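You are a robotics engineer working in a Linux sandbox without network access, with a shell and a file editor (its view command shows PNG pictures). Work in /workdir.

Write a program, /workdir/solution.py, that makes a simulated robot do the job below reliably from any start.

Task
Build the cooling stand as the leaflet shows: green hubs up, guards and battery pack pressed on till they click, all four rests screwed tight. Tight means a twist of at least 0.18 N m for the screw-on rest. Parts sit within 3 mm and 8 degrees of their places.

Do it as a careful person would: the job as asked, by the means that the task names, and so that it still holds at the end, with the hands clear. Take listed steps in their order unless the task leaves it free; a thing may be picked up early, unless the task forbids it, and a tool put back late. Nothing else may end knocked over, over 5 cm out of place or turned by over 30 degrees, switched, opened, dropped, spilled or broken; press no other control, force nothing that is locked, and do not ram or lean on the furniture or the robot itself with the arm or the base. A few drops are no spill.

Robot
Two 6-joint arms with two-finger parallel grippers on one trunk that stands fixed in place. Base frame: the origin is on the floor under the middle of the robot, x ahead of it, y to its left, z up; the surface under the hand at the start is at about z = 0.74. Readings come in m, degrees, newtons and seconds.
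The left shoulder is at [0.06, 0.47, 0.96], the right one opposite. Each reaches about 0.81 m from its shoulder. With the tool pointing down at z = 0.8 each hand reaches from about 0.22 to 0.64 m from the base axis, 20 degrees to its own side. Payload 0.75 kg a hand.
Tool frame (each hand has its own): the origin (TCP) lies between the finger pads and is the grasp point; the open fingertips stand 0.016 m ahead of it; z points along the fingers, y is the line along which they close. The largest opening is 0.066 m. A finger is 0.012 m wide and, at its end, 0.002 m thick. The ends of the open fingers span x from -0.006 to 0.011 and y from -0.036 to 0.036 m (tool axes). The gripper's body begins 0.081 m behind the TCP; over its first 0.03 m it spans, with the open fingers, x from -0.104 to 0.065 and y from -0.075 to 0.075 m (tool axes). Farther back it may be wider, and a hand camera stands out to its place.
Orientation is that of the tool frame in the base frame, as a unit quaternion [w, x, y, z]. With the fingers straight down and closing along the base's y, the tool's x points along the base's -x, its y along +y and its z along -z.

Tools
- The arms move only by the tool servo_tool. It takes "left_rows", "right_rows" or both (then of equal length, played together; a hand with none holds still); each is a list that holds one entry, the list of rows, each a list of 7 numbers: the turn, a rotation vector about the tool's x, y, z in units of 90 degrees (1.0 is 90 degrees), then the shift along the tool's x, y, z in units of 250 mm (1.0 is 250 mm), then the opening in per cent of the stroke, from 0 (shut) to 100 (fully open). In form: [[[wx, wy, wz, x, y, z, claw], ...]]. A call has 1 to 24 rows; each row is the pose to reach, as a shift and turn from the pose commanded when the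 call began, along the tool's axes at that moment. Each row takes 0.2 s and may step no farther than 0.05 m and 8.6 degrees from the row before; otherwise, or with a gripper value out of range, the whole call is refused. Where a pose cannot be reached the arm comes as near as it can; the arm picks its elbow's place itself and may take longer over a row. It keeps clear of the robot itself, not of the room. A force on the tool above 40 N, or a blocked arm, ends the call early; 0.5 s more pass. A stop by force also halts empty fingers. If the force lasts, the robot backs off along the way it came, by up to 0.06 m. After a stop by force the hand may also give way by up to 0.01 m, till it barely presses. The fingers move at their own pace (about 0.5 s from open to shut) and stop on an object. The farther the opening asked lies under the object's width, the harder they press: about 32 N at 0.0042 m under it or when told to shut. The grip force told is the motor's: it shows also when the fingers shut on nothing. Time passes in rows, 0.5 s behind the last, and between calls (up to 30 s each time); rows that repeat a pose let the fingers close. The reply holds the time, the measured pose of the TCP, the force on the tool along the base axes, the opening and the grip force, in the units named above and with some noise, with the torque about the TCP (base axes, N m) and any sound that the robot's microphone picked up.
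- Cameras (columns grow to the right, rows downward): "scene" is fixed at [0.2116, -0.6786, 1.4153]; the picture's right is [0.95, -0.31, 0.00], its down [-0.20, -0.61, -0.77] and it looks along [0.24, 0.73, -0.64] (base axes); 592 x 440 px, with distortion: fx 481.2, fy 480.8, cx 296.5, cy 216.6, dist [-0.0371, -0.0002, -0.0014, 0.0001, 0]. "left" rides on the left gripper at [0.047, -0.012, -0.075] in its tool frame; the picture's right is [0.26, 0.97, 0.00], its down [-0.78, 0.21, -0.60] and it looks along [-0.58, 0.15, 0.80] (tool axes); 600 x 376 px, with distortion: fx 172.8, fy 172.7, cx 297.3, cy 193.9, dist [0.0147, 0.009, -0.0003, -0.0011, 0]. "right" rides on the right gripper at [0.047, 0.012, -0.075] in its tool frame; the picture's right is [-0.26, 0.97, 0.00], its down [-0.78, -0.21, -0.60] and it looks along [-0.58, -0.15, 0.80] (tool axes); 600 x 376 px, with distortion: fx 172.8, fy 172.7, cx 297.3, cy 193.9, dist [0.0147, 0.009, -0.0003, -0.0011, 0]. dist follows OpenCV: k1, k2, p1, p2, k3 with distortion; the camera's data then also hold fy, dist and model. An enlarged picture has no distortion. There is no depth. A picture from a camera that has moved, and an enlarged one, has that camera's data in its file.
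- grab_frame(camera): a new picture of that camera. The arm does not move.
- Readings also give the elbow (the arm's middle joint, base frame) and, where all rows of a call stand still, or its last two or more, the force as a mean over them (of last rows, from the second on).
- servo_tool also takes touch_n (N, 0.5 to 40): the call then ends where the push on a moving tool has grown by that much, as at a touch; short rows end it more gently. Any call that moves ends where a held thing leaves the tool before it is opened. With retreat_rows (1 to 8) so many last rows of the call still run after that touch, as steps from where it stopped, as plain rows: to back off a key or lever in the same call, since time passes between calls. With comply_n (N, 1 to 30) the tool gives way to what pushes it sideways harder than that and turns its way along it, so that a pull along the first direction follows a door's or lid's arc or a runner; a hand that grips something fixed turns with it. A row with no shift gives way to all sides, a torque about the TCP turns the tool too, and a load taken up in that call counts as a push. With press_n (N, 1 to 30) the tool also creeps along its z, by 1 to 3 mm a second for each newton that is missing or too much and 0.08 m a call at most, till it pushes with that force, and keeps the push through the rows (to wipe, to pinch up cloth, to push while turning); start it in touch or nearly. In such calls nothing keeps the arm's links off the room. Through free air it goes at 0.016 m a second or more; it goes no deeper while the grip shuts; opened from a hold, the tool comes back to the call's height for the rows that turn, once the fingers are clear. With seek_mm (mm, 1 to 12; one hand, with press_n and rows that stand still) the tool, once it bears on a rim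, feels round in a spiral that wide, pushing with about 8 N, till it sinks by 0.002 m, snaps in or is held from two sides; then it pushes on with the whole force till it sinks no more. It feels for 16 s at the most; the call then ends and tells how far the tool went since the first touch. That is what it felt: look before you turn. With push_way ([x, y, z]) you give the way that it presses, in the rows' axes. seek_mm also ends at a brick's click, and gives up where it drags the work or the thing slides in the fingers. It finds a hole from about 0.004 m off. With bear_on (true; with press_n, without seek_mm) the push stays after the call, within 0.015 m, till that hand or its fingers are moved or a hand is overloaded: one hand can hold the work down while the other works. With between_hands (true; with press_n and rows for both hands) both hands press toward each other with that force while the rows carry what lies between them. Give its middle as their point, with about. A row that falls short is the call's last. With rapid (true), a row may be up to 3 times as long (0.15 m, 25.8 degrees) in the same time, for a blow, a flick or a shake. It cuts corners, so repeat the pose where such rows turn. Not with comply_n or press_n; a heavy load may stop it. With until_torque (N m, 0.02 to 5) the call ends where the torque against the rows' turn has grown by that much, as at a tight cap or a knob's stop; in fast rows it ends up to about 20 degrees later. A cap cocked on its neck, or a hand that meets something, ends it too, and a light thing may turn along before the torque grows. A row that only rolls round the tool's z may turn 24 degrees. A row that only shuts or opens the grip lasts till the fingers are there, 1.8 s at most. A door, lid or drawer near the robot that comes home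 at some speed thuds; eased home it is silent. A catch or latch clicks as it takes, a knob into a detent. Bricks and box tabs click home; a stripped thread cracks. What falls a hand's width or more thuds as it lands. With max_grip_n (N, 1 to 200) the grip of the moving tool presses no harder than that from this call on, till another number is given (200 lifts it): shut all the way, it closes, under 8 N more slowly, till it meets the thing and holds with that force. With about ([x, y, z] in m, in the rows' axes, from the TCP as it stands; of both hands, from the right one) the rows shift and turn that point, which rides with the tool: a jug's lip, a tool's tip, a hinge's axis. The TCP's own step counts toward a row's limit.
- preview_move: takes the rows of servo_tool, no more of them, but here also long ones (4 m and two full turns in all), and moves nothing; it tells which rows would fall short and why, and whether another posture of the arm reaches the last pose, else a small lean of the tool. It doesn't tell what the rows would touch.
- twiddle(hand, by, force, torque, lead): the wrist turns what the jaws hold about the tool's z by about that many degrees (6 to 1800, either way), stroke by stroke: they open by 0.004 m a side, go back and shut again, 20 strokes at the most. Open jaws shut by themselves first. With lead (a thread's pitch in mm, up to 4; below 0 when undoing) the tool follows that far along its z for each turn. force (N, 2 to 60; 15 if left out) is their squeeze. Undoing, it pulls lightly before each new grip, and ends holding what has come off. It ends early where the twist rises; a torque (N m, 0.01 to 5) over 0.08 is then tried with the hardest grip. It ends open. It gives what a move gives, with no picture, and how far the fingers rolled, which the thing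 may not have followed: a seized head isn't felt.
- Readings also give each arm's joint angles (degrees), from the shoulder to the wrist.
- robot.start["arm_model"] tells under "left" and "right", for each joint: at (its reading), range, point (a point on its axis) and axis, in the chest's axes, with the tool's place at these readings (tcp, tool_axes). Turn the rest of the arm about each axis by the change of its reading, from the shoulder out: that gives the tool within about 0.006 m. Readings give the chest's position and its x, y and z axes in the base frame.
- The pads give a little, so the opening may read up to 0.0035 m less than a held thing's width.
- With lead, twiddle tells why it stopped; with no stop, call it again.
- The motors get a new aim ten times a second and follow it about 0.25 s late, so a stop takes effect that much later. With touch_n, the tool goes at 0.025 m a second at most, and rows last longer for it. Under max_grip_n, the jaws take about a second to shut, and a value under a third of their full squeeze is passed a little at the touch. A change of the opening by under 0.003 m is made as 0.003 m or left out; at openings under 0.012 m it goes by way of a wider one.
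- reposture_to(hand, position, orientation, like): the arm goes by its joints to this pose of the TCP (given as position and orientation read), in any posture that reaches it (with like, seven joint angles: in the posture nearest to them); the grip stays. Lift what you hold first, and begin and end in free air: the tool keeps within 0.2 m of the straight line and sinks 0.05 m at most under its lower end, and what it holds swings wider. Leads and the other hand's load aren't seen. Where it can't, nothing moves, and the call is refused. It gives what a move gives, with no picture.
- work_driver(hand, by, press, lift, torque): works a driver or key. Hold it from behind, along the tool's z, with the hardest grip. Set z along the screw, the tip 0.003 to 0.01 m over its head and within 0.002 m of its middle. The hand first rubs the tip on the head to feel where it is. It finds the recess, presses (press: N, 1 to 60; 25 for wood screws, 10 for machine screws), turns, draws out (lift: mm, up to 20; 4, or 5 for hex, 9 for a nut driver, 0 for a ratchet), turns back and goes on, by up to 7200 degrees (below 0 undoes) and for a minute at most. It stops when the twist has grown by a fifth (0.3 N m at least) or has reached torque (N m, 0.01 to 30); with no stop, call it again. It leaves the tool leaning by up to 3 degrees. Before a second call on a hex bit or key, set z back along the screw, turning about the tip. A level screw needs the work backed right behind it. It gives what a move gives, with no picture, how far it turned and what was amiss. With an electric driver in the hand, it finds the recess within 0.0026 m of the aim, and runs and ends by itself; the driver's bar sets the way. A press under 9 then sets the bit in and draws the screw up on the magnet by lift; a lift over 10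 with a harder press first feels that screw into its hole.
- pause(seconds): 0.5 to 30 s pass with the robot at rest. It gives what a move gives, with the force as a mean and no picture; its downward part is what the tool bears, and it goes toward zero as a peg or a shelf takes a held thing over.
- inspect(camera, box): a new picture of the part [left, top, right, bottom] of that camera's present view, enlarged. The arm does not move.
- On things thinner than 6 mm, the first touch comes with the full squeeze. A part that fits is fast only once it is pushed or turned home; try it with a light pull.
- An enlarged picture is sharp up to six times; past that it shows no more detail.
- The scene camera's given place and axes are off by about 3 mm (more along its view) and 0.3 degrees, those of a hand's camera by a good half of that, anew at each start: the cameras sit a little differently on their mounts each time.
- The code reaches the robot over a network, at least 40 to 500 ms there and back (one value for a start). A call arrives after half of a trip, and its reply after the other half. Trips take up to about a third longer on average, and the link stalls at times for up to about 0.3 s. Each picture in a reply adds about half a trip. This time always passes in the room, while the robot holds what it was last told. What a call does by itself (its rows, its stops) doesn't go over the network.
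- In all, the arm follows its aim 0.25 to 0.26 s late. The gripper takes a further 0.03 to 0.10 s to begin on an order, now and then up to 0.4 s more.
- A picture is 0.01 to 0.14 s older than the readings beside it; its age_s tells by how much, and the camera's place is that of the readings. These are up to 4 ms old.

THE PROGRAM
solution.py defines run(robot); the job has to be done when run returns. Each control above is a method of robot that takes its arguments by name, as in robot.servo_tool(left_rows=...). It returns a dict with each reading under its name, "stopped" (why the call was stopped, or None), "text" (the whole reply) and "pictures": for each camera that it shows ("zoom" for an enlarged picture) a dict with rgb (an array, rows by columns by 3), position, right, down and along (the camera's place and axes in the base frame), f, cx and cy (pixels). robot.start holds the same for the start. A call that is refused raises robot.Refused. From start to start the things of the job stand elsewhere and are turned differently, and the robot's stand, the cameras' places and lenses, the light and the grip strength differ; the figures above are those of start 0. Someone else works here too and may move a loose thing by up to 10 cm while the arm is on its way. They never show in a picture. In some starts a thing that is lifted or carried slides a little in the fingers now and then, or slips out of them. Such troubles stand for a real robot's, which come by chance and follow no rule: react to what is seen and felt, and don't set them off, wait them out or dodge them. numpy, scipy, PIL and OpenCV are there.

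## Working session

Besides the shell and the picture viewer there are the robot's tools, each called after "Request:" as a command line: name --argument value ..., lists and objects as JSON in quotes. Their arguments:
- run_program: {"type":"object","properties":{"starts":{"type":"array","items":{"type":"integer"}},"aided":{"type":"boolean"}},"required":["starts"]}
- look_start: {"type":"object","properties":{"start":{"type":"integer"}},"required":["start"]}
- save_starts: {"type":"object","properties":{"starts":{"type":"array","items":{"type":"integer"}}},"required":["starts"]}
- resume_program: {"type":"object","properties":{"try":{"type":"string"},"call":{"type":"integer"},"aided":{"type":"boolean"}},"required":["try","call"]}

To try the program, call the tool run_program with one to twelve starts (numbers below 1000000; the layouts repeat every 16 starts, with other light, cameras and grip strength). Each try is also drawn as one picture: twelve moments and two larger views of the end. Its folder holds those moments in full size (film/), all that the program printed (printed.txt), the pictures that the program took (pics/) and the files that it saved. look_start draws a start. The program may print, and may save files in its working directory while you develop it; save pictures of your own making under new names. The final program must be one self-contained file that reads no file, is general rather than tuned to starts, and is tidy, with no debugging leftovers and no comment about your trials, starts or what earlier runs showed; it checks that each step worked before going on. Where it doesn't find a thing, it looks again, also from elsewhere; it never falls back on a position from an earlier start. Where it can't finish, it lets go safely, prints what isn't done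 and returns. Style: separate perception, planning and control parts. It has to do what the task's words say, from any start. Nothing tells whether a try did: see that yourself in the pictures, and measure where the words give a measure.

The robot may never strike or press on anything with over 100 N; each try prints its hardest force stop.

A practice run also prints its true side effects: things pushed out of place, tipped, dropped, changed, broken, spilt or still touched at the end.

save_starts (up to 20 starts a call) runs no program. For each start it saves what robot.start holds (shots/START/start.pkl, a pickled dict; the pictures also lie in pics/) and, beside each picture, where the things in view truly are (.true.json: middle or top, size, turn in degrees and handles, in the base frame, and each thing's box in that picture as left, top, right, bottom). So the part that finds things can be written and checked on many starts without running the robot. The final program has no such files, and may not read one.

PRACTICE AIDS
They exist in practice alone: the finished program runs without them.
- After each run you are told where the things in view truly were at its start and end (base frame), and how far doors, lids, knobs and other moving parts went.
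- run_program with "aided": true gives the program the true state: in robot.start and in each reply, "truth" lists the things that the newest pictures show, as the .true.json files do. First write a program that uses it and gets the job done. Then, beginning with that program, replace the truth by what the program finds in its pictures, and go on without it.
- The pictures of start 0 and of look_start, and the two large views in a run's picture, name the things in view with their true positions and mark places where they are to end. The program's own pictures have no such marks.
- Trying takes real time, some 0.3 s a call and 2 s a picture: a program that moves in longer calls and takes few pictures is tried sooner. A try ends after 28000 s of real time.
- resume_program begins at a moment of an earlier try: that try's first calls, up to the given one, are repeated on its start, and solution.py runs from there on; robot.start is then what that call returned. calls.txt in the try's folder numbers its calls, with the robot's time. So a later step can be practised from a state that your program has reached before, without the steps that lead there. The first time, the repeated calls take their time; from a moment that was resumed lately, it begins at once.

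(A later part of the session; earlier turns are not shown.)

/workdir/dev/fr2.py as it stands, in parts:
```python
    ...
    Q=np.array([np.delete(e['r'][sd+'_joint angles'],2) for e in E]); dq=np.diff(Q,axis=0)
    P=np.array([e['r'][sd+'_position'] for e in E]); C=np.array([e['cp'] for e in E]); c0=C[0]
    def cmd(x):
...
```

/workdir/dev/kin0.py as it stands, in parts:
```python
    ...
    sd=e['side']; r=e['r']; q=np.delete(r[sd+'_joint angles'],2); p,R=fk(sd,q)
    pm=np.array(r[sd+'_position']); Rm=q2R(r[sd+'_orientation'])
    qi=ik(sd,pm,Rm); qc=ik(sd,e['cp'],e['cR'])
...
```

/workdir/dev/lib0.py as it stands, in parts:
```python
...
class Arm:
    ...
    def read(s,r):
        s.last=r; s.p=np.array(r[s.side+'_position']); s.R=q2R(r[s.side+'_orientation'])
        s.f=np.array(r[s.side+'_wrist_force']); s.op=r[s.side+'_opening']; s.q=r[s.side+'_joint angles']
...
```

View /workdir/pics/m.png

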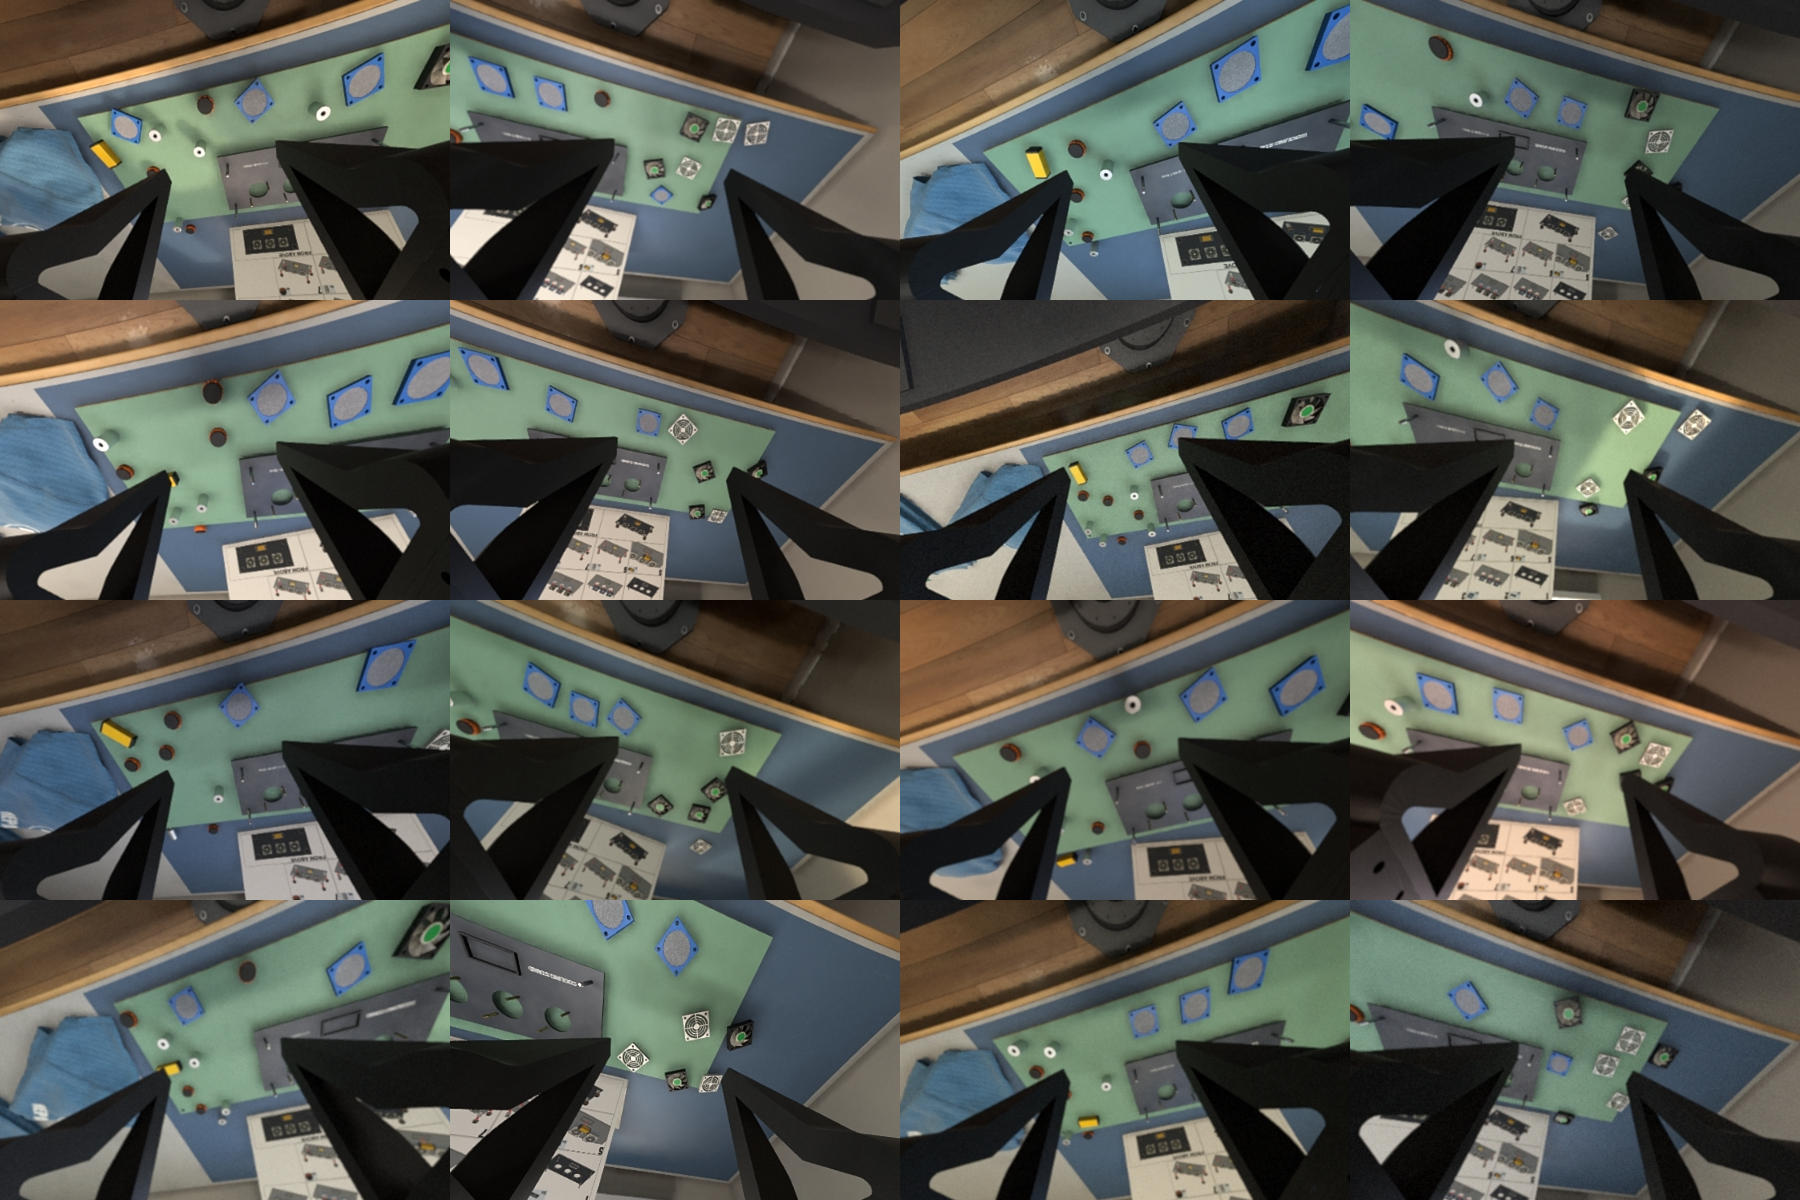

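```bash
mkdir -p /workdir/src; cd /workdir/src; cat > a_base.py <<'EOF'
"""Builds the cooling stand: filters, fans, guards, battery pack, spacer posts, screw-on rests.

The file has five parts: geometry, the shapes of the things, perception, planning and control.
The job that strings them together comes last. Lengths are in metres and angles in degrees;
a pose is a 4 x 4 matrix.
"""
import itertools
from dataclasses import dataclass, field

import cv2
import numpy as np
from scipy.spatial import ConvexHull
from scipy.spatial.transform import Rotation

# ======================================================================================
# Geometry
# ======================================================================================

MM = 0.001
X, Y, Z = np.eye(3)


def unit(v):
    v = np.asarray(v, float)
    return v / np.maximum(np.linalg.norm(v, axis=-1, keepdims=True), 1e-12)


def spin(vector):
    """Rotation matrix of a rotation vector in degrees."""
    return cv2.Rodrigues(np.radians(np.asarray(vector, float)))[0]


def spin_of(rotation):
    """Rotation vector, in degrees, of a rotation matrix."""
    return Rotation.from_matrix(rotation[:3, :3]).as_rotvec(degrees=True)


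def pose(position=(0, 0, 0), rotation=None):
    result = np.eye(4)
    result[:3, 3] = position
    if rotation is not None:
        result[:3, :3] = rotation
    return result


def turn(vector, about=(0, 0, 0)):
    """The motion that turns by a rotation vector about a point."""
    rotation = spin(vector)
    return pose(np.asarray(about) - rotation @ about, rotation)


def inverse(p):
    return pose(-p[:3, :3].T @ p[:3, 3], p[:3, :3].T)


def carry(p, points):
    return np.asarray(points) @ p[:3, :3].T + p[:3, 3]


def blend(a, b, share):
    """The pose that lies the given share of the way from a to b."""
    rotation = spin(share * spin_of(b[:3, :3] @ a[:3, :3].T)) @ a[:3, :3]
    return pose(a[:3, 3] + share * (b[:3, 3] - a[:3, 3]), rotation)


def gap(a, b):
    """Distance and angle between two poses."""
    return np.linalg.norm(a[:3, 3] - b[:3, 3]), np.linalg.norm(spin_of(a[:3, :3].T @ b[:3, :3]))


def angle_between(a, b):
    return np.degrees(np.arccos(np.clip(unit(a) @ unit(b), -1, 1)))


def swing(a, b):
    """The least rotation that takes direction a to direction b."""
    return spin(unit(np.cross(a, b)) * angle_between(a, b))


def wrap(angle, period=360.0):
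    return (angle + period / 2) % period - period / 2


def heading(direction):
    return np.degrees(np.arctan2(direction[1], direction[0]))


def compass(angle):
    """Level unit vectors with the given headings."""
    a = np.radians(angle)
    return np.stack([np.cos(a), np.sin(a), np.zeros_like(a)], axis=-1)


class Solid:
    """A convex body: the hull of some corners."""

    def __init__(self, corners, planes=None):
        self.corners = np.asarray(corners, float)
        if planes is None:
            planes = np.unique(ConvexHull(self.corners).equations.round(7), axis=0)
        self.planes = planes

    def at(self, p):
        return Solid(carry(p, self.corners), self.planes @ inverse(p))

    def depth(self, points):
        """About how far each point lies outside the body; below zero inside."""
        return (points @ self.planes[:, :3].T + self.planes[:, 3]).max(axis=1)

    def hides(self, points, grow=0.0):
        """Which of the points cannot be seen from the origin for this body."""
        rate = points @ self.planes[:, :3].T
        cut = (grow - self.planes[:, 3]) / np.where(np.abs(rate) < 1e-12, 1e-12, rate)
        enter = np.where(rate < 0, cut, 0.0).max(axis=1)
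        leave = np.where(rate >= 0, cut, 1.0).min(axis=1)
        return enter < leave


def box(low, high):
    return Solid(list(itertools.product(*zip(low, high))))


def drum(x, y, radius, bottom, top):
    rim = compass(np.arange(0, 360, 30.0)) * radius + [x, y, 0]
    return Solid(np.vstack([rim + Z * bottom, rim + Z * top]))
EOF
cat > b_shapes.py <<'EOF'


# ======================================================================================
# Shapes of the things
# ======================================================================================

# How the colour just inside an edge differs from that just outside, as weights of log(R, G, B).
ANY = (0.0, 0.0, 0.0)
BRIGHT = (0.33, 0.33, 0.33)
DARK = (-0.33, -0.33, -0.33)
GREEN = (-1.0, 2.0, -1.0)
NOT_GREEN = (1.0, -2.0, 1.0)
BLUE = (-1.0, 0.0, 1.0)
NOT_BLUE = (1.0, 0.0, -1.0)
YELLOW = (0.5, 0.5, -1.0)
ORANGE = (1.0, -0.6, -0.4)

# An edge is a table with one row for each of its points.
POINT, ALONG, OUTWARD, COLOUR, WEIGHT = slice(0, 3), slice(3, 6), slice(6, 9), slice(9, 12), 12


def edge(points, along, outward, colour, weight):
    table = np.empty((len(points), 13))
    table[:, POINT], table[:, ALONG], table[:, OUTWARD] = points, along, outward
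    table[:, COLOUR], table[:, WEIGHT] = colour, weight
    return table


def line(a, b, outward, colour, step=2 * MM, weight=1.0):
    a, b = np.asarray(a, float), np.asarray(b, float)
    count = max(2, round(np.linalg.norm(b - a) / step))
    shares = (np.arange(count)[:, None] + 0.5) / count
    return edge(a + shares * (b - a), unit(b - a), outward, colour, weight)


def circle(centre, radius, colour, count=32, weight=1.0):
    outward = compass(np.arange(count) * 360.0 / count + 5)
    return edge(centre + outward * radius, np.cross(Z, outward), outward, colour, weight)


def facing(table, eye, toward=True):
    """The rows of an edge whose outward side is turned toward the eye, or else away from it."""
    return table[(((eye - table[:, POINT]) * table[:, OUTWARD]).sum(axis=1) > 0) == toward]


def rectangle(x0, x1, y0, y1, z, colour, step=2 * MM, weight=1.0):
    corners = [(x0, y0, z), (x1, y0, z), (x1, y1, z), (x0, y1, z)]
    return np.vstack([line(corners[i], corners[(i + 1) % 4], out, colour, step, weight)
                      for i, out in enumerate((-Y, X, Y, -X))])


def flanks(x, y, radius, bottom, top, eye, colour, step=2 * MM, weight=1.0):
    """The two outlines of an upright cylinder as the eye sees them."""
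    to_eye = eye - (x, y, eye[2])
    half = np.degrees(np.arccos(min(1.0, radius / max(np.linalg.norm(to_eye), 1e-9))))
    sides = compass(heading(to_eye) + np.array([half, -half]))
    return np.vstack([line(out * radius + (x, y, bottom), out * radius + (x, y, top), out, colour,
                           step, weight) for out in sides])


def block_outline(half_x, half_y, height, eye, colour, weight=1.0):
    """Edges of a block under z = 0: its outline, and the rim of its top where a side shows."""
    def rim(z, tint, share):
        return rectangle(-half_x, half_x, -half_y, half_y, z, tint, 2.5 * MM, weight * share)
    return np.vstack([facing(rim(0, colour, 1.0), eye, False), facing(rim(0, ANY, 0.6), eye),
                      facing(rim(-height, colour, 0.6), eye)])


# The plate's frame: the origin in the middle of its top, x from the battery holder to the fans.
PLATE_HALF = np.array([75, 155]) * MM
PLATE_TOP = 16 * MM                      # over the board
BAYS = np.array([(24, 78, 0), (24, 0, 0), (24, -78, 0)]) * MM
BAY_RADIUS = 21 * MM
PIN_OFFSETS = np.array([(-20, 20, 0), (20, -20, 0)]) * MM
PINS = np.array([bay + offset for bay in BAYS for offset in PIN_OFFSETS])
PIN_RADIUS, PIN_HEIGHT = 2 * MM, 29.5 * MM
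STUDS = np.array([(56, 136, 0), (-56, 136, 0), (56, -136, 0), (-56, -136, 0)]) * MM
STUD_RADIUS, STUD_HEIGHT = 3 * MM, 48 * MM
HOLDER = np.array([-44, 0, 0]) * MM
HOLDER_HALF, HOLDER_WALL, HOLDER_HEIGHT = np.array([14.3, 30.8]) * MM, 2.5 * MM, 6 * MM


def plate_edges(eye):
    (hx, hy), (fx, fy) = PLATE_HALF, HOLDER_HALF
    ix, iy = HOLDER_HALF - HOLDER_WALL
    x = HOLDER[0]
    edges = [facing(rectangle(-hx, hx, -hy, hy, 0, NOT_GREEN, 5 * MM), eye, False),
             facing(rectangle(-hx, hx, -hy, hy, 0, BRIGHT, 5 * MM, 0.5), eye),
             facing(rectangle(x - fx, x + fx, -fy, fy, 0, DARK, 3 * MM), eye),
             facing(rectangle(x - fx, x + fx, -fy, fy, HOLDER_HEIGHT, ANY, 3 * MM, 0.6), eye, False),
             facing(rectangle(x - ix, x + ix, -iy, iy, 0, BRIGHT, 3 * MM), eye, False)]
    for bay in BAYS:
        edges += [facing(circle(bay, BAY_RADIUS, GREEN), eye),
                  facing(circle(bay, BAY_RADIUS, DARK), eye, False)]
    for x, y, _ in PINS:
        edges += [flanks(x, y, PIN_RADIUS, 2 * MM, PIN_HEIGHT - 3 * MM, eye, YELLOW),
                  circle((x, y, PIN_HEIGHT), 1.1 * MM, BRIGHT, 6, 0.6)]
    for x, y, _ in STUDS:
        edges += [flanks(x, y, STUD_RADIUS, 2 * MM, STUD_HEIGHT - 2 * MM, eye, ANY, 3 * MM)]
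    return np.vstack(edges)


# A part's frame: the origin in the middle of its top, z up.
SQUARE_HALF = 24.85 * MM
FILTER_HEIGHT, FAN_HEIGHT, GUARD_HEIGHT = 8.6 * MM, 15 * MM, 8.6 * MM
POST_RADIUS, POST_HEIGHT = 10.7 * MM, 38 * MM
REST_RADIUS, REST_HEIGHT = 15 * MM, 17 * MM
BATTERY_HALF, BATTERY_HEIGHT = np.array([11, 27.5]) * MM, 18 * MM


def corner_holes(weight=1.0):
    return np.vstack([circle((x, y, 0), 2.5 * MM, DARK, 10, weight)
                      for x, y in itertools.product((-20 * MM, 20 * MM), repeat=2)])


def filter_edges(eye):
    return np.vstack([block_outline(SQUARE_HALF, SQUARE_HALF, FILTER_HEIGHT, eye, BLUE),
                      corner_holes(), circle((0, 0, 0), 21.1 * MM, NOT_BLUE, 40)])


def fan_edges(eye):
    return np.vstack([block_outline(SQUARE_HALF, SQUARE_HALF, FAN_HEIGHT, eye, ANY),
                      corner_holes(), circle((0, 0, 0), 23.7 * MM, ANY, 32, 0.6),
                      circle((0, 0, 0), 8.4 * MM, GREEN, 32)])


def guard_edges(eye):
    rings = [facing(circle((0, 0, 0), r * MM, BRIGHT, 24, 0.6), eye, False) for r in (5.4, 10.2, 14.8, 19.4)]
    return np.vstack([block_outline(SQUARE_HALF, SQUARE_HALF, GUARD_HEIGHT, eye, BRIGHT),
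                      corner_holes(), circle((0, 0, 0), 23.4 * MM, DARK, 36), *rings])


@dataclass(frozen=True, eq=False)
class Shape:
    name: str
    edges: callable
    solids: tuple
    height: float
    width: float            # between the fingers
    period: float           # the least turn about z that leaves it the same; 0 if it is round


def slab(half_x, half_y, height):
    return (box((-half_x, -half_y, -height), (half_x, half_y, 0)),)


PLATE = Shape("plate", plate_edges,
              slab(*PLATE_HALF, 6 * MM)
              + tuple(drum(x, y, PIN_RADIUS, 0, PIN_HEIGHT - 2 * MM) for x, y, _ in PINS)
              + tuple(drum(x, y, STUD_RADIUS, 0, STUD_HEIGHT) for x, y, _ in STUDS),
              PLATE_TOP, 0, 360)
FILTER = Shape("filter", filter_edges, slab(SQUARE_HALF, SQUARE_HALF, FILTER_HEIGHT),
               FILTER_HEIGHT, 2 * SQUARE_HALF, 90)
FAN = Shape("fan", fan_edges, slab(SQUARE_HALF, SQUARE_HALF, FAN_HEIGHT), FAN_HEIGHT, 2 * SQUARE_HALF, 90)
GUARD = Shape("guard", guard_edges, slab(SQUARE_HALF, SQUARE_HALF, GUARD_HEIGHT),
              GUARD_HEIGHT, 2 * SQUARE_HALF, 90)
EOF
cat > c_fit.py <<'EOF'


# ======================================================================================
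# Perception: pictures, and fitting a shape's edges to them
# ======================================================================================

class View:
    """An undistorted picture, the pose of its camera, and the bodies that stand in the way."""

    def __init__(self, picture, camera=None, screens=()):
        self.rgb = cv2.GaussianBlur(picture["rgb"].astype(np.float32), (0, 0), 0.7)
        self.f = float(picture["f"])
        self.centre = np.array([picture["cx"], picture["cy"]], float)
        self.size = np.array(self.rgb.shape[1::-1])
        self.camera = camera_pose(picture) if camera is None else camera
        self.screens = list(screens)          # in the camera's frame

    def pixels(self, points):
        """Pixels of points that are given in the camera's frame."""
        return self.centre + self.f * points[..., :2] / np.maximum(points[..., 2:], 1e-3)

    def project(self, points):
        return self.pixels(carry(inverse(self.camera), points))

    def ray(self, pixel):
        return unit(self.camera[:3, :3] @ np.append((pixel - self.centre) / self.f, 1.0))

    def on_level(self, pixel, z):
        ray = self.ray(pixel)
        return self.camera[:3, 3] + ray * (z - self.camera[2, 3]) / min(ray[2], -1e-3)

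    def inside(self, pixels, margin=3):
        return ((pixels >= margin) & (pixels < self.size - margin)).all(axis=-1)

    def sample(self, pixels, image=None):
        pixels = np.asarray(pixels, np.float32)
        return cv2.remap(self.rgb if image is None else image, pixels[..., 0], pixels[..., 1],
                         cv2.INTER_LINEAR, borderMode=cv2.BORDER_REPLICATE)

    def shows(self, points, others=()):
        """Which points (base frame) are in the picture and hidden neither by a screen nor by others."""
        to_camera = inverse(self.camera)
        points = carry(to_camera, points)
        seen = self.inside(self.pixels(points)) & (points[:, 2] > 0.02)
        for solid in self.screens:
            seen &= ~solid.hides(points, 0.6 * MM)
        for solid in others:
            seen &= ~solid.at(to_camera).hides(points, 0.8 * MM)
        return seen

    def visible_edges(self, shape, place, others=()):
        """The rows of a shape's edge table that should show if it lies at the given place."""
        in_camera = inverse(self.camera) @ place
        table = shape.edges(inverse(in_camera)[:3, 3])
        table = table[self.shows(carry(place, table[:, POINT]), others)]
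        points = carry(in_camera, table[:, POINT])
        seen = np.ones(len(table), bool)
        for solid in shape.solids:
            seen &= ~solid.at(in_camera).hides(points, -0.7 * MM)
        return table[seen]

    def trace(self, table, in_camera):
        """Pixels and outward normals of an edge table at one pose, or at a stack of poses."""
        rotation = np.swapaxes(in_camera[..., :3, :3], -1, -2)
        points = table[:, POINT] @ rotation + in_camera[..., None, :3, 3]
        pixels = self.pixels(points)
        along = unit(self.pixels(points + 0.1 * MM * table[:, ALONG] @ rotation) - pixels)
        outward = self.pixels(points + 0.1 * MM * table[:, OUTWARD] @ rotation) - pixels
        normals = along[..., ::-1] * [1, -1]
        return pixels, normals * np.where((normals * outward).sum(axis=-1, keepdims=True) < 0, -1, 1)


def camera_pose(picture):
    axes = np.array([picture["right"], picture["down"], picture["along"]], float).T
    u, _, vt = np.linalg.svd(axes)
    return pose(picture["position"], u @ vt)


def logs(rgb):
    return np.log(rgb + 12.0)


def contrast(inner, outer, colour):
    """How well the step between two log colours agrees with the expected one: 0 to 1."""
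    step = inner - outer
    expected = np.abs(colour).sum(axis=-1) > 0
    amount = np.where(expected, (step * colour).sum(axis=-1), 0.45 * np.linalg.norm(step, axis=-1))
    return np.clip((amount - 0.03) / 0.15, 0.0, 1.0)


def edge_candidates(view, pixels, normals, colour, reach, keep=4):
    """Offsets along each normal at which the picture has an edge, and how well each suits."""
    side = 3
    steps = np.arange(-reach - side, reach + side + 1)
    track = pixels[:, None] + steps[:, None] * normals[:, None]
    along = normals[:, None, ::-1] * [1, -1]
    profile = sum(view.sample(track + k * along) for k in (-1, 0, 1)) / 3
    slope = np.linalg.norm(profile[:, 2:] - profile[:, :-2], axis=2)
    before, here, after = (slope[:, side - 1 + k:slope.shape[1] - side + 1 + k] for k in (-1, 0, 1))
    tone = logs(profile)
    suits = contrast(tone[:, :-2 * side], tone[:, 2 * side:], colour[:, None])
    suits *= (here >= before) & (here > after) & (here > 2.5)
    offsets = steps[side:-side] + 0.5 * (before - after) / np.minimum(before - 2 * here + after, -1e-6)
    rank = suits * here ** 0.5
    best = np.argsort(-rank, axis=1)[:, :keep]
    rank = np.take_along_axis(rank, best, 1)
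    suits = np.take_along_axis(suits, best, 1) * (0.4 + 0.6 * rank / np.maximum(rank[:, :1], 1e-6))
    return np.take_along_axis(np.clip(offsets, -reach - 1, reach + 1), best, 1), suits


@dataclass
class Fit:
    place: np.ndarray       # pose in the base frame
    score: float = 0.0      # share of the expected edges that were found
    count: float = 0.0      # edge points that were expected
    spread: np.ndarray = field(default_factory=lambda: np.full(6, np.inf))


def fit_shape(view, shape, guess, leeway, reach=8, others=(), pivot=(0, 0, 0), start=None):
    """Move a shape till its edges lie on those of the picture.

    leeway tells how far the guess may be off: three lengths and three angles along the shape's
    own axes, the turns taken about the pivot. start, if given, is where the search begins.
    """
    pivot = np.asarray(pivot, float)
    scale = np.r_[leeway[:3], np.radians(leeway[3:])]
    to_camera = inverse(view.camera)
    place = guess if start is None else start
    for span in sorted({reach, max(3, reach // 2), 3}, reverse=True):
        table = view.visible_edges(shape, place, others)
        if len(table) < 12:
            return Fit(place)
        pixels, normals = view.trace(table, to_camera @ place)
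        offsets, suits = edge_candidates(view, pixels, normals, table[:, COLOUR], span)
        for width in np.geomspace(span * 0.7, max(0.8, span * 0.2), 5):
            in_camera = to_camera @ place
            points = carry(in_camera, table[:, POINT])
            misses = offsets - ((view.pixels(points) - pixels) * normals).sum(axis=1)[:, None]
            belief = suits * np.exp(-0.5 * (misses / width) ** 2)
            pick = belief.argmax(axis=1)[:, None]
            miss = np.take_along_axis(misses, pick, 1)[:, 0]
            weight = np.take_along_axis(belief, pick, 1)[:, 0] * table[:, WEIGHT]
            pull = np.c_[normals, -(normals * points[:, :2]).sum(axis=1) / points[:, 2]]
            pull = (pull * view.f / points[:, 2:]) @ in_camera[:3, :3]
            jacobian = np.c_[pull, np.cross(table[:, POINT] - pivot, pull)] * scale
            drift = inverse(guess) @ place
            drift = np.r_[carry(drift, pivot) - pivot, np.radians(spin_of(drift))] / scale
            trust = weight / (1.0 + width) ** 2
            normal = jacobian.T @ (jacobian * trust[:, None]) + np.eye(6)
            step = np.linalg.solve(normal, jacobian.T @ (trust * miss) - drift) * scale
            place = place @ pose(step[:3]) @ turn(np.degrees(step[3:]), pivot)
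    found = (suits * np.exp(-0.5 * (misses / 1.3) ** 2)).max(axis=1)
    spread = np.sqrt(np.diag(np.linalg.inv(normal))) * np.asarray(leeway)
    return Fit(place, float(found @ table[:, WEIGHT] / table[:, WEIGHT].sum()), table[:, WEIGHT].sum(), spread)


def edge_scores(view, table, places, blur):
    """How well the edge table lies on the picture at each of many places, to within blur pixels."""
    tone = logs(cv2.GaussianBlur(view.rgb, (0, 0), blur * 0.5))
    pixels, normals = view.trace(table, inverse(view.camera) @ places)
    inner, outer = (view.sample(pixels + k * blur * normals, tone) for k in (-1, 1))
    return (contrast(inner * 0.6, outer * 0.6, table[:, COLOUR]) * view.inside(pixels)) @ table[:, WEIGHT]


def search_shape(view, shape, guess, leeway, others=(), pivot=(0, 0, 0), radius=40):
    """Like fit_shape, for a guess that may be up to radius pixels off in the picture."""
    table = view.visible_edges(shape, guess, others)
    if len(table) < 12:
        return Fit(guess)
    table = table[::max(1, len(table) // 150)]
    blur = max(3.0, radius / 10)
    shifts = np.arange(-radius, radius + 1, blur) / view.f
    middle = carry(guess, table[:, POINT].mean(axis=0))
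    eye, axes = view.camera[:3, 3], view.camera[:3, :3]
    places = np.tile(guess, (len(shifts) ** 2, 1, 1))
    places[:, :3, 3] += np.array(list(itertools.product(shifts, shifts))) @ axes[:, :2].T * (
        (middle - eye) @ axes[:, 2])
    scores = edge_scores(view, table, places, blur)
    fits = []
    for _ in range(3):
        best = scores.argmax()
        fits.append(fit_shape(view, shape, guess, leeway, int(3 * blur), others, pivot, places[best]))
        apart = np.linalg.norm(places[:, :3, 3] - places[best, :3, 3], axis=1)
        scores[apart < 2.5 * blur / view.f * np.linalg.norm(middle - eye)] = -1
    return max(fits, key=lambda fit: fit.score)
EOF
cd ../dev; cat > load.py <<'EOF'
import glob,os,sys,json,pickle
SRC=os.path.join(os.path.dirname(os.path.abspath(__file__)),'..','src')
for _f in sorted(glob.glob(SRC+'/[a-y]_*.py')): exec(compile(open(_f).read(),_f,'exec'))
np.set_printoptions(precision=2,suppress=True,linewidth=200)
def loadpic(path):
    p=json.load(open(path.replace('.png','.json'))); p['rgb']=cv2.imread(path)[:,:,::-1].copy(); return p
def draw(view,items,scale=1,gamma=.7):
    im=(255*(view.rgb[:,:,::-1]/255)**gamma).astype(np.uint8); im=cv2.resize(im,None,fx=scale,fy=scale,interpolation=cv2.INTER_CUBIC)
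    for it in items:
        shape,place=it[:2]; others=it[2] if len(it)>2 else ()
        t=view.visible_edges(shape,place,others)
        if len(t)==0: continue
        px,n=view.trace(t,inverse(view.camera)@place)
        off,su=edge_candidates(view,px,n,t[:,COLOUR],3); ok=(su*np.exp(-.5*(off/1.3)**2)).max(1)>.3
        for p,o in zip(px,ok): cv2.circle(im,tuple((((p+.5)*scale-.5)*16).astype(int)),16,(0,255,255) if o else (0,0,255),-1,cv2.LINE_AA,4)
    return im
def grid(ims,n):
    h=max(i.shape[0] for i in ims);w=max(i.shape[1] for i in ims)
    ims=[cv2.copyMakeBorder(i,0,h-i.shape[0],0,w-i.shape[1],cv2.BORDER_CONSTANT) for i in ims]
    while len(ims)%n: ims=ims+[np.zeros_like(ims[0])]
    return np.vstack([np.hstack(ims[i:i+n]) for i in range(0,len(ims),n)])
def label(im,t):
    cv2.putText(im,t,(4,14),0,.45,(0,0,0),3);cv2.putText(im,t,(4,14),0,.45,(255,255,255),1); return im
def toolpose(r,sd):
    q=r[sd+'_orientation']; return pose(r[sd+'_position'],Rotation.from_quat([*q[1:],q[0]]).as_matrix())
def truthpose(t):
    if t['name']=='stand plate': return pose([*t['centre'][:2],0.768],spin([0,0,t['yaw']+90]))
    return pose([*t['centre'][:2],t['foot_top_z'][1]],spin([0,0,t['yaw']]))
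EOF
cat > t1.py <<'EOF'
from load import *
import time
ims=[]
for st in (0,1,2):
  D=pickle.load(open(f'../runs/007_start{st}/log.pkl','rb'))
  P=truthpose(D['start']['truth'][0])
  for e in D['log']:
    if e['pic'] is None: continue
    sd=e['side']; v=View(e['pic']); T=toolpose(e['r'],sd); t=time.time()
    piv=carry(inverse(P),T[:3,3])
    f=search_shape(v,PLATE,P,[.01]*3+[4]*3,pivot=piv,radius=30)
    Tt=P@inverse(f.place)@T
    print(st,sd,e['tag'],T[:3,3],'sc %.2f n %d'%(f.score,f.count),'dp',(Tt[:3,3]-T[:3,3])*1000,'dr',spin_of(Tt[:3,:3]@T[:3,:3].T),'sd',f.spread*[1e3,1e3,1e3,1,1,1],'%.2f'%(time.time()-t))
    if st==1 and e['tag']=='pose' and sd=='left': ims.append(draw(v,[(PLATE,f.place)]))
cv2.imwrite('../pics/m.png',grid(ims,3))
EOF
python3 t1.py | awk 'NR<=18 || (NR>36 && NR<=72) || NR>90'
```

```text
0 left pose [0.44 0.15 0.92] sc 0.49 n 534 dp [ 3.22  1.37 -0.28] dr [ 0.76  1.38 -0.4 ] sd [1.04 1.29 1.09 0.37 0.4  0.19] 0.08
0 left pose [0.48 0.16 0.87] sc 0.57 n 448 dp [ 2.11  0.82 -1.67] dr [ 0.84  1.17 -0.32] sd [0.55 0.61 0.5  0.26 0.29 0.13] 0.07
0 left pose [0.53 0.15 0.84] sc 0.64 n 352 dp [ 1.35  0.57 -3.1 ] dr [ 1.39  0.85 -0.12] sd [0.23 0.29 0.25 0.2  0.19 0.07] 0.07
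0 left pose [0.53 0.06 0.84] sc 0.73 n 390 dp [ 3.59  1.42 -2.48] dr [ 1.39  0.58 -0.04] sd [0.27 0.18 0.27 0.1  0.24 0.07] 0.07
0 left pose [0.5  0.05 0.85] sc 0.60 n 510 dp [ 3.54  0.64 -2.77] dr [ 1.32  0.45 -0.34] sd [0.27 0.21 0.29 0.1  0.21 0.07] 0.07
0 left pose [0.47 0.14 0.85] sc 0.70 n 575 dp [ 1.38 -0.52 -2.47] dr [ 0.98  0.79 -0.43] sd [0.29 0.26 0.4  0.11 0.19 0.08] 0.07
0 left pose [0.47 0.14 0.85] sc 0.57 n 367 dp [ 1.39  1.61 -0.45] dr [ 0.37  1.21 -0.12] sd [0.38 0.66 0.48 0.29 0.28 0.15] 0.07
0 left pose [0.4  0.08 0.9 ] sc 0.63 n 599 dp [ 3.64 -0.4  -2.13] dr [ 1.18  0.64 -0.37] sd [0.54 0.75 0.77 0.17 0.27 0.15] 0.07
0 left pose [0.44 0.15 0.92] sc 0.49 n 537 dp [ 3.42  1.19 -0.43] dr [ 0.74  1.39 -0.38] sd [1.01 1.29 1.05 0.37 0.39 0.2 ] 0.07
0 left walk [0.52 0.15 0.85] sc 0.67 n 387 dp [ 1.69  0.56 -2.35] dr [ 1.14  0.86 -0.11] sd [0.28 0.34 0.27 0.2  0.2  0.08] 0.07
0 left walk [0.51 0.16 0.84] sc 0.62 n 383 dp [ 1.43  0.6  -2.41] dr [ 1.19  0.87 -0.08] sd [0.25 0.33 0.27 0.21 0.2  0.08] 0.07
0 left walk [0.51 0.16 0.85] sc 0.61 n 374 dp [ 1.38  0.13 -2.74] dr [ 1.32  0.85 -0.04] sd [0.28 0.35 0.3  0.21 0.21 0.09] 0.07
0 left walk [0.54 0.16 0.86] sc 0.66 n 345 dp [ 1.59  1.28 -1.97] dr [ 0.74  0.91 -0.41] sd [0.42 0.33 0.32 0.18 0.29 0.08] 0.06
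0 left walk [0.52 0.14 0.85] sc 0.63 n 405 dp [ 1.88  1.04 -2.59] dr [ 0.87  0.85 -0.2 ] sd [0.26 0.29 0.25 0.17 0.19 0.08] 0.07
0 left walk [0.52 0.17 0.83] sc 0.60 n 349 dp [ 1.21  0.64 -2.4 ] dr [ 1.12  0.87 -0.11] sd [0.22 0.31 0.27 0.23 0.2  0.08] 0.06
0 left walk [0.52 0.15 0.84] sc 0.63 n 370 dp [ 1.56  0.74 -2.82] dr [ 1.15  0.81 -0.1 ] sd [0.23 0.3  0.25 0.2  0.19 0.08] 0.07
0 left walk [0.51 0.16 0.83] sc 0.58 n 356 dp [ 1.33  0.58 -2.64] dr [ 1.06  0.83 -0.07] sd [0.17 0.28 0.25 0.23 0.18 0.08] 0.06
0 left walk [0.52 0.15 0.86] sc 0.64 n 389 dp [ 1.39  1.24 -2.36] dr [ 0.78  0.8  -0.34] sd [0.3  0.32 0.27 0.18 0.21 0.08] 0.07
1 left pose [0.44 0.16 0.92] sc 0.50 n 516 dp [4.08 0.25 0.14] dr [ 0.33 -0.3  -1.  ] sd [1.03 1.28 1.11 0.39 0.39 0.19] 0.07
1 left pose [0.49 0.16 0.87] sc 0.56 n 424 dp [ 3.07 -0.79 -1.58] dr [ 0.74 -0.66 -0.83] sd [0.58 0.6  0.54 0.27 0.29 0.15] 0.06
1 left pose [0.53 0.15 0.84] sc 0.63 n 338 dp [ 2.79 -1.61 -1.94] dr [ 1.27 -0.66 -0.78] sd [0.25 0.3  0.29 0.2  0.23 0.08] 0.06
1 left pose [0.54 0.06 0.84] sc 0.75 n 383 dp [ 2.33 -2.51  0.17] dr [ 0.74 -0.98 -1.16] sd [0.27 0.19 0.27 0.1  0.25 0.07] 0.07
1 left pose [0.5  0.05 0.85] sc 0.57 n 498 dp [ 3.7  -2.74 -0.24] dr [ 0.74 -0.53 -1.15] sd [0.27 0.23 0.3  0.1  0.22 0.08] 0.07
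1 left pose [0.47 0.14 0.85] sc 0.69 n 575 dp [ 2.75 -1.58 -1.72] dr [ 0.78 -0.8  -1.18] sd [0.35 0.26 0.48 0.12 0.21 0.08] 0.07
1 left pose [0.47 0.14 0.85] sc 0.63 n 338 dp [ 2.65 -2.21 -1.4 ] dr [ 1.21 -0.56 -0.57] sd [0.4  0.49 0.56 0.24 0.31 0.13] 0.06
1 left pose [0.4  0.08 0.9 ] sc 0.62 n 603 dp [ 3.13 -2.7  -0.03] dr [ 0.6  -0.72 -1.06] sd [0.54 0.78 0.79 0.17 0.27 0.16] 0.07
1 left pose [0.44 0.15 0.92] sc 0.49 n 529 dp [4.32 0.42 0.43] dr [ 0.29 -0.27 -0.99] sd [1.02 1.25 1.09 0.37 0.39 0.19] 0.07
1 left walk [0.52 0.15 0.85] sc 0.65 n 356 dp [ 2.56 -1.55 -1.91] dr [ 1.26 -0.79 -0.72] sd [0.3  0.36 0.3  0.21 0.22 0.08] 0.06
1 left walk [0.51 0.16 0.84] sc 0.62 n 353 dp [ 2.53 -0.96 -1.8 ] dr [ 0.96 -0.85 -0.76] sd [0.27 0.38 0.32 0.25 0.21 0.09] 0.06
1 left walk [0.51 0.16 0.85] sc 0.63 n 353 dp [ 2.64 -0.87 -1.79] dr [ 0.92 -0.8  -0.82] sd [0.3  0.41 0.34 0.26 0.23 0.1 ] 0.07
1 left walk [0.54 0.15 0.86] sc 0.69 n 318 dp [ 2.38 -1.4  -2.16] dr [ 1.23 -0.83 -0.95] sd [0.44 0.4  0.37 0.22 0.31 0.07] 0.06
1 left walk [0.52 0.14 0.85] sc 0.66 n 372 dp [ 2.71 -1.41 -1.99] dr [ 1.01 -0.81 -0.72] sd [0.25 0.32 0.26 0.2  0.19 0.07] 0.07
1 left walk [0.52 0.16 0.84] sc 0.56 n 340 dp [ 3.25  0.02 -0.19] dr [-0.06 -0.05 -0.87] sd [0.27 0.34 0.34 0.25 0.27 0.09] 0.06
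1 left walk [0.52 0.15 0.84] sc 0.65 n 353 dp [ 2.55 -1.57 -1.85] dr [ 1.21 -0.78 -0.72] sd [0.21 0.28 0.25 0.19 0.19 0.07] 0.06
1 left walk [0.51 0.16 0.82] sc 0.60 n 325 dp [ 2.44 -0.78 -1.58] dr [ 0.94 -0.73 -0.81] sd [0.18 0.25 0.26 0.2  0.18 0.09] 0.06
1 left walk [0.52 0.15 0.85] sc 0.64 n 367 dp [ 2.73 -0.9  -2.  ] dr [ 0.86 -0.81 -0.78] sd [0.31 0.37 0.3  0.22 0.22 0.08] 0.07
1 right pose [ 0.44 -0.13  0.92] sc 0.39 n 430 dp [-0.41 -3.74 -2.1 ] dr [0.91 1.7  0.58] sd [1.5  1.2  2.26 0.49 0.61 0.14] 0.06
1 right pose [ 0.49 -0.14  0.87] sc 0.45 n 275 dp [-0.82 -3.33 -1.6 ] dr [0.82 1.54 0.53] sd [0.73 0.85 1.72 0.52 0.46 0.13] 0.06
1 right pose [ 0.53 -0.12  0.84] sc 0.54 n 184 dp [-0.2  -3.32 -0.13] dr [0.67 2.04 0.93] sd [0.77 0.49 1.43 0.46 0.7  0.2 ] 0.06
1 right pose [ 0.53 -0.03  0.84] sc 0.76 n 279 dp [ 1.85 -5.77 -4.29] dr [-0.49  1.91  0.4 ] sd [0.21 0.22 0.26 0.15 0.24 0.09] 0.06
1 right pose [ 0.5  -0.02  0.84] sc 0.46 n 535 dp [ 2.05 -5.66 -2.63] dr [-0.08  2.36  0.03] sd [0.26 0.37 0.26 0.19 0.2  0.13] 0.07
1 right pose [ 0.47 -0.11  0.85] sc 0.53 n 488 dp [ 0.26 -3.82 -0.16] dr [0.28 2.12 0.61] sd [0.47 0.32 1.14 0.2  0.35 0.09] 0.07
1 right pose [ 0.47 -0.11  0.85] sc 0.41 n 200 dp [-3.67 -2.94 -2.45] dr [ 1.05 -0.6   0.26] sd [1.21 0.55 1.75 0.44 1.01 0.21] 0.06
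1 right pose [ 0.4  -0.05  0.9 ] sc 0.67 n 607 dp [ 1.83 -4.16  0.09] dr [-0.31  2.34  0.36] sd [0.68 0.67 1.16 0.21 0.28 0.15] 0.07
1 right pose [ 0.44 -0.12  0.92] sc 0.40 n 430 dp [-0.51 -3.32 -2.6 ] dr [0.61 1.53 0.49] sd [1.42 1.03 2.14 0.42 0.56 0.14] 0.06
1 right walk [ 0.52 -0.15  0.85] sc 0.48 n 174 dp [-0.21  0.59  8.33] dr [-2.64  2.02  0.74] sd [0.75 0.93 2.59 0.84 0.61 0.19] 0.06
1 right walk [ 0.51 -0.15  0.83] sc 0.36 n 158 dp [-1.01 -4.08  0.9 ] dr [ 0.54  2.37 -0.17] sd [0.52 0.56 2.11 0.68 0.53 0.22] 0.05
1 right walk [ 0.53 -0.15  0.85] sc 0.38 n 133 dp [ 4.12  3.36 -2.34] dr [-1.64 -0.26  3.22] sd [2.94 1.   3.07 0.99 1.23 0.68] 0.05
1 right walk [ 0.52 -0.16  0.84] sc 0.30 n 132 dp [-0.5  -2.67  0.83] dr [-0.01  2.18  0.21] sd [1.36 0.86 2.9  0.89 1.01 0.32] 0.05
1 right walk [ 0.51 -0.13  0.85] sc 0.52 n 226 dp [-0.32 -3.22  0.2 ] dr [0.54 2.1  0.79] sd [0.37 0.51 1.05 0.38 0.31 0.14] 0.06
1 right walk [ 0.52 -0.16  0.85] sc 0.34 n 150 dp [-0.08 -2.78  2.19] dr [-0.04  2.78  0.04] sd [0.71 1.07 2.65 0.92 0.55 0.31] 0.05
1 right walk [ 0.54 -0.17  0.87] sc 0.46 n 128 dp [-1.9  -1.2   0.35] dr [-0.16  1.11  0.68] sd [2.02 1.15 3.53 0.96 0.68 0.59] 0.05
1 right walk [ 0.51 -0.15  0.83] sc 0.37 n 150 dp [ 0.18 -0.89  7.52] dr [-2.38  1.74  1.12] sd [0.5  0.67 2.93 1.02 0.46 0.28] 0.05
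1 right walk [ 0.52 -0.16  0.84] sc 0.29 n 132 dp [-0.13 -2.5   1.8 ] dr [-0.24  2.49  0.15] sd [1.62 0.85 2.88 0.86 1.19 0.34] 0.05
2 right pose [ 0.44 -0.12  0.92] sc 0.34 n 376 dp [ 13.16 -10.45   4.51] dr [-1.21  2.01 -4.21] sd [2.37 1.73 3.23 0.78 0.86 0.19] 0.06
2 right pose [ 0.48 -0.13  0.87] sc 0.36 n 231 dp [ 4.68 -5.97  0.87] dr [-1.51  1.   -5.32] sd [0.91 0.88 1.79 0.52 0.5  0.16] 0.06
2 right pose [ 0.53 -0.12  0.84] sc 0.47 n 155 dp [ 0.05 -7.43 -5.9 ] dr [ 1.81 -1.93 -5.75] sd [1.14 0.81 1.91 0.76 0.71 0.43] 0.05
2 right pose [ 0.53 -0.03  0.84] sc 0.32 n 276 dp [ 2.83 -4.57 -1.3 ] dr [ 1.96  0.63 -3.58] sd [0.44 0.39 0.42 0.29 0.38 0.29] 0.05
2 right pose [ 0.5  -0.02  0.84] sc 0.53 n 499 dp [ 1.21 -4.26 -1.34] dr [ 0.03  0.37 -6.42] sd [0.24 0.3  0.24 0.16 0.19 0.1 ] 0.07
2 right pose [ 0.47 -0.11  0.85] sc 0.34 n 502 dp [ 5.3  -9.98 -4.04] dr [-0.32 -0.26 -4.08] sd [0.64 0.66 1.3  0.32 0.36 0.23] 0.07
2 right pose [ 0.47 -0.11  0.85] sc 0.26 n 201 dp [ 1.87 -2.69  5.03] dr [-1.94 -0.76 -2.2 ] sd [1.48 0.84 2.05 0.71 1.14 0.27] 0.06
2 right pose [ 0.4  -0.05  0.9 ] sc 0.58 n 606 dp [ 2.71 -4.72  0.4 ] dr [-1.1   0.47 -6.39] sd [0.68 0.8  1.11 0.24 0.3  0.17] 0.07
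2 right pose [ 0.44 -0.12  0.92] sc 0.35 n 372 dp [ 14.33 -13.07   1.07] dr [-0.09  2.65 -4.35] sd [2.1  1.36 2.63 0.57 0.74 0.19] 0.06
2 right walk [ 0.52 -0.15  0.85] sc 0.34 n 124 dp [ 3.64 -8.6  -8.9 ] dr [ 1.99 -2.73 -3.71] sd [3.97 1.6  4.28 1.28 0.99 1.78] 0.05
2 right walk [ 0.51 -0.15  0.83] sc 0.25 n 148 dp [ 8.11  6.5  -1.56] dr [-0.78  0.35  0.1 ] sd [2.3  2.46 3.56 1.08 0.64 1.87] 0.05
2 right walk [ 0.53 -0.15  0.85] sc 0.41 n 123 dp [13.13 -8.21 -3.48] dr [ 0.87 -2.15  0.53] sd [3.07 1.42 3.97 1.23 0.94 1.67] 0.05
2 right walk [ 0.52 -0.16  0.84] sc 0.31 n 112 dp [ 3.55 -8.22 -5.15] dr [ 0.97 -2.94 -3.41] sd [4.51 1.9  4.64 1.5  1.14 2.03] 0.05
2 right walk [ 0.51 -0.13  0.85] sc 0.47 n 189 dp [ 0.   -6.07 -1.04] dr [-0.19 -0.27 -6.39] sd [0.53 0.86 1.56 0.67 0.49 0.14] 0.06
2 right walk [ 0.52 -0.16  0.85] sc 0.16 n 154 dp [ 5.44 12.16 -1.39] dr [ 0.15 -0.76  1.84] sd [6.39 2.81 6.44 1.48 2.88 2.91] 0.05
2 right walk [ 0.54 -0.17  0.87] sc 0.63 n 113 dp [ 2.2  -4.67 -0.85] dr [-0.91  0.79 -5.98] sd [1.87 1.44 3.37 1.06 0.6  0.62] 0.05
2 right walk [ 0.51 -0.15  0.83] sc 0.21 n 153 dp [10.39  8.38  7.43] dr [0.01 1.68 1.06] sd [2.78 2.6  3.55 1.05 0.87 2.1 ] 0.05
2 right walk [ 0.52 -0.16  0.84] sc 0.33 n 114 dp [ 4.63 -9.49 -2.27] dr [ 0.81 -2.64 -2.62] sd [4.8  1.95 5.   1.35 1.15 2.23] 0.05
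```

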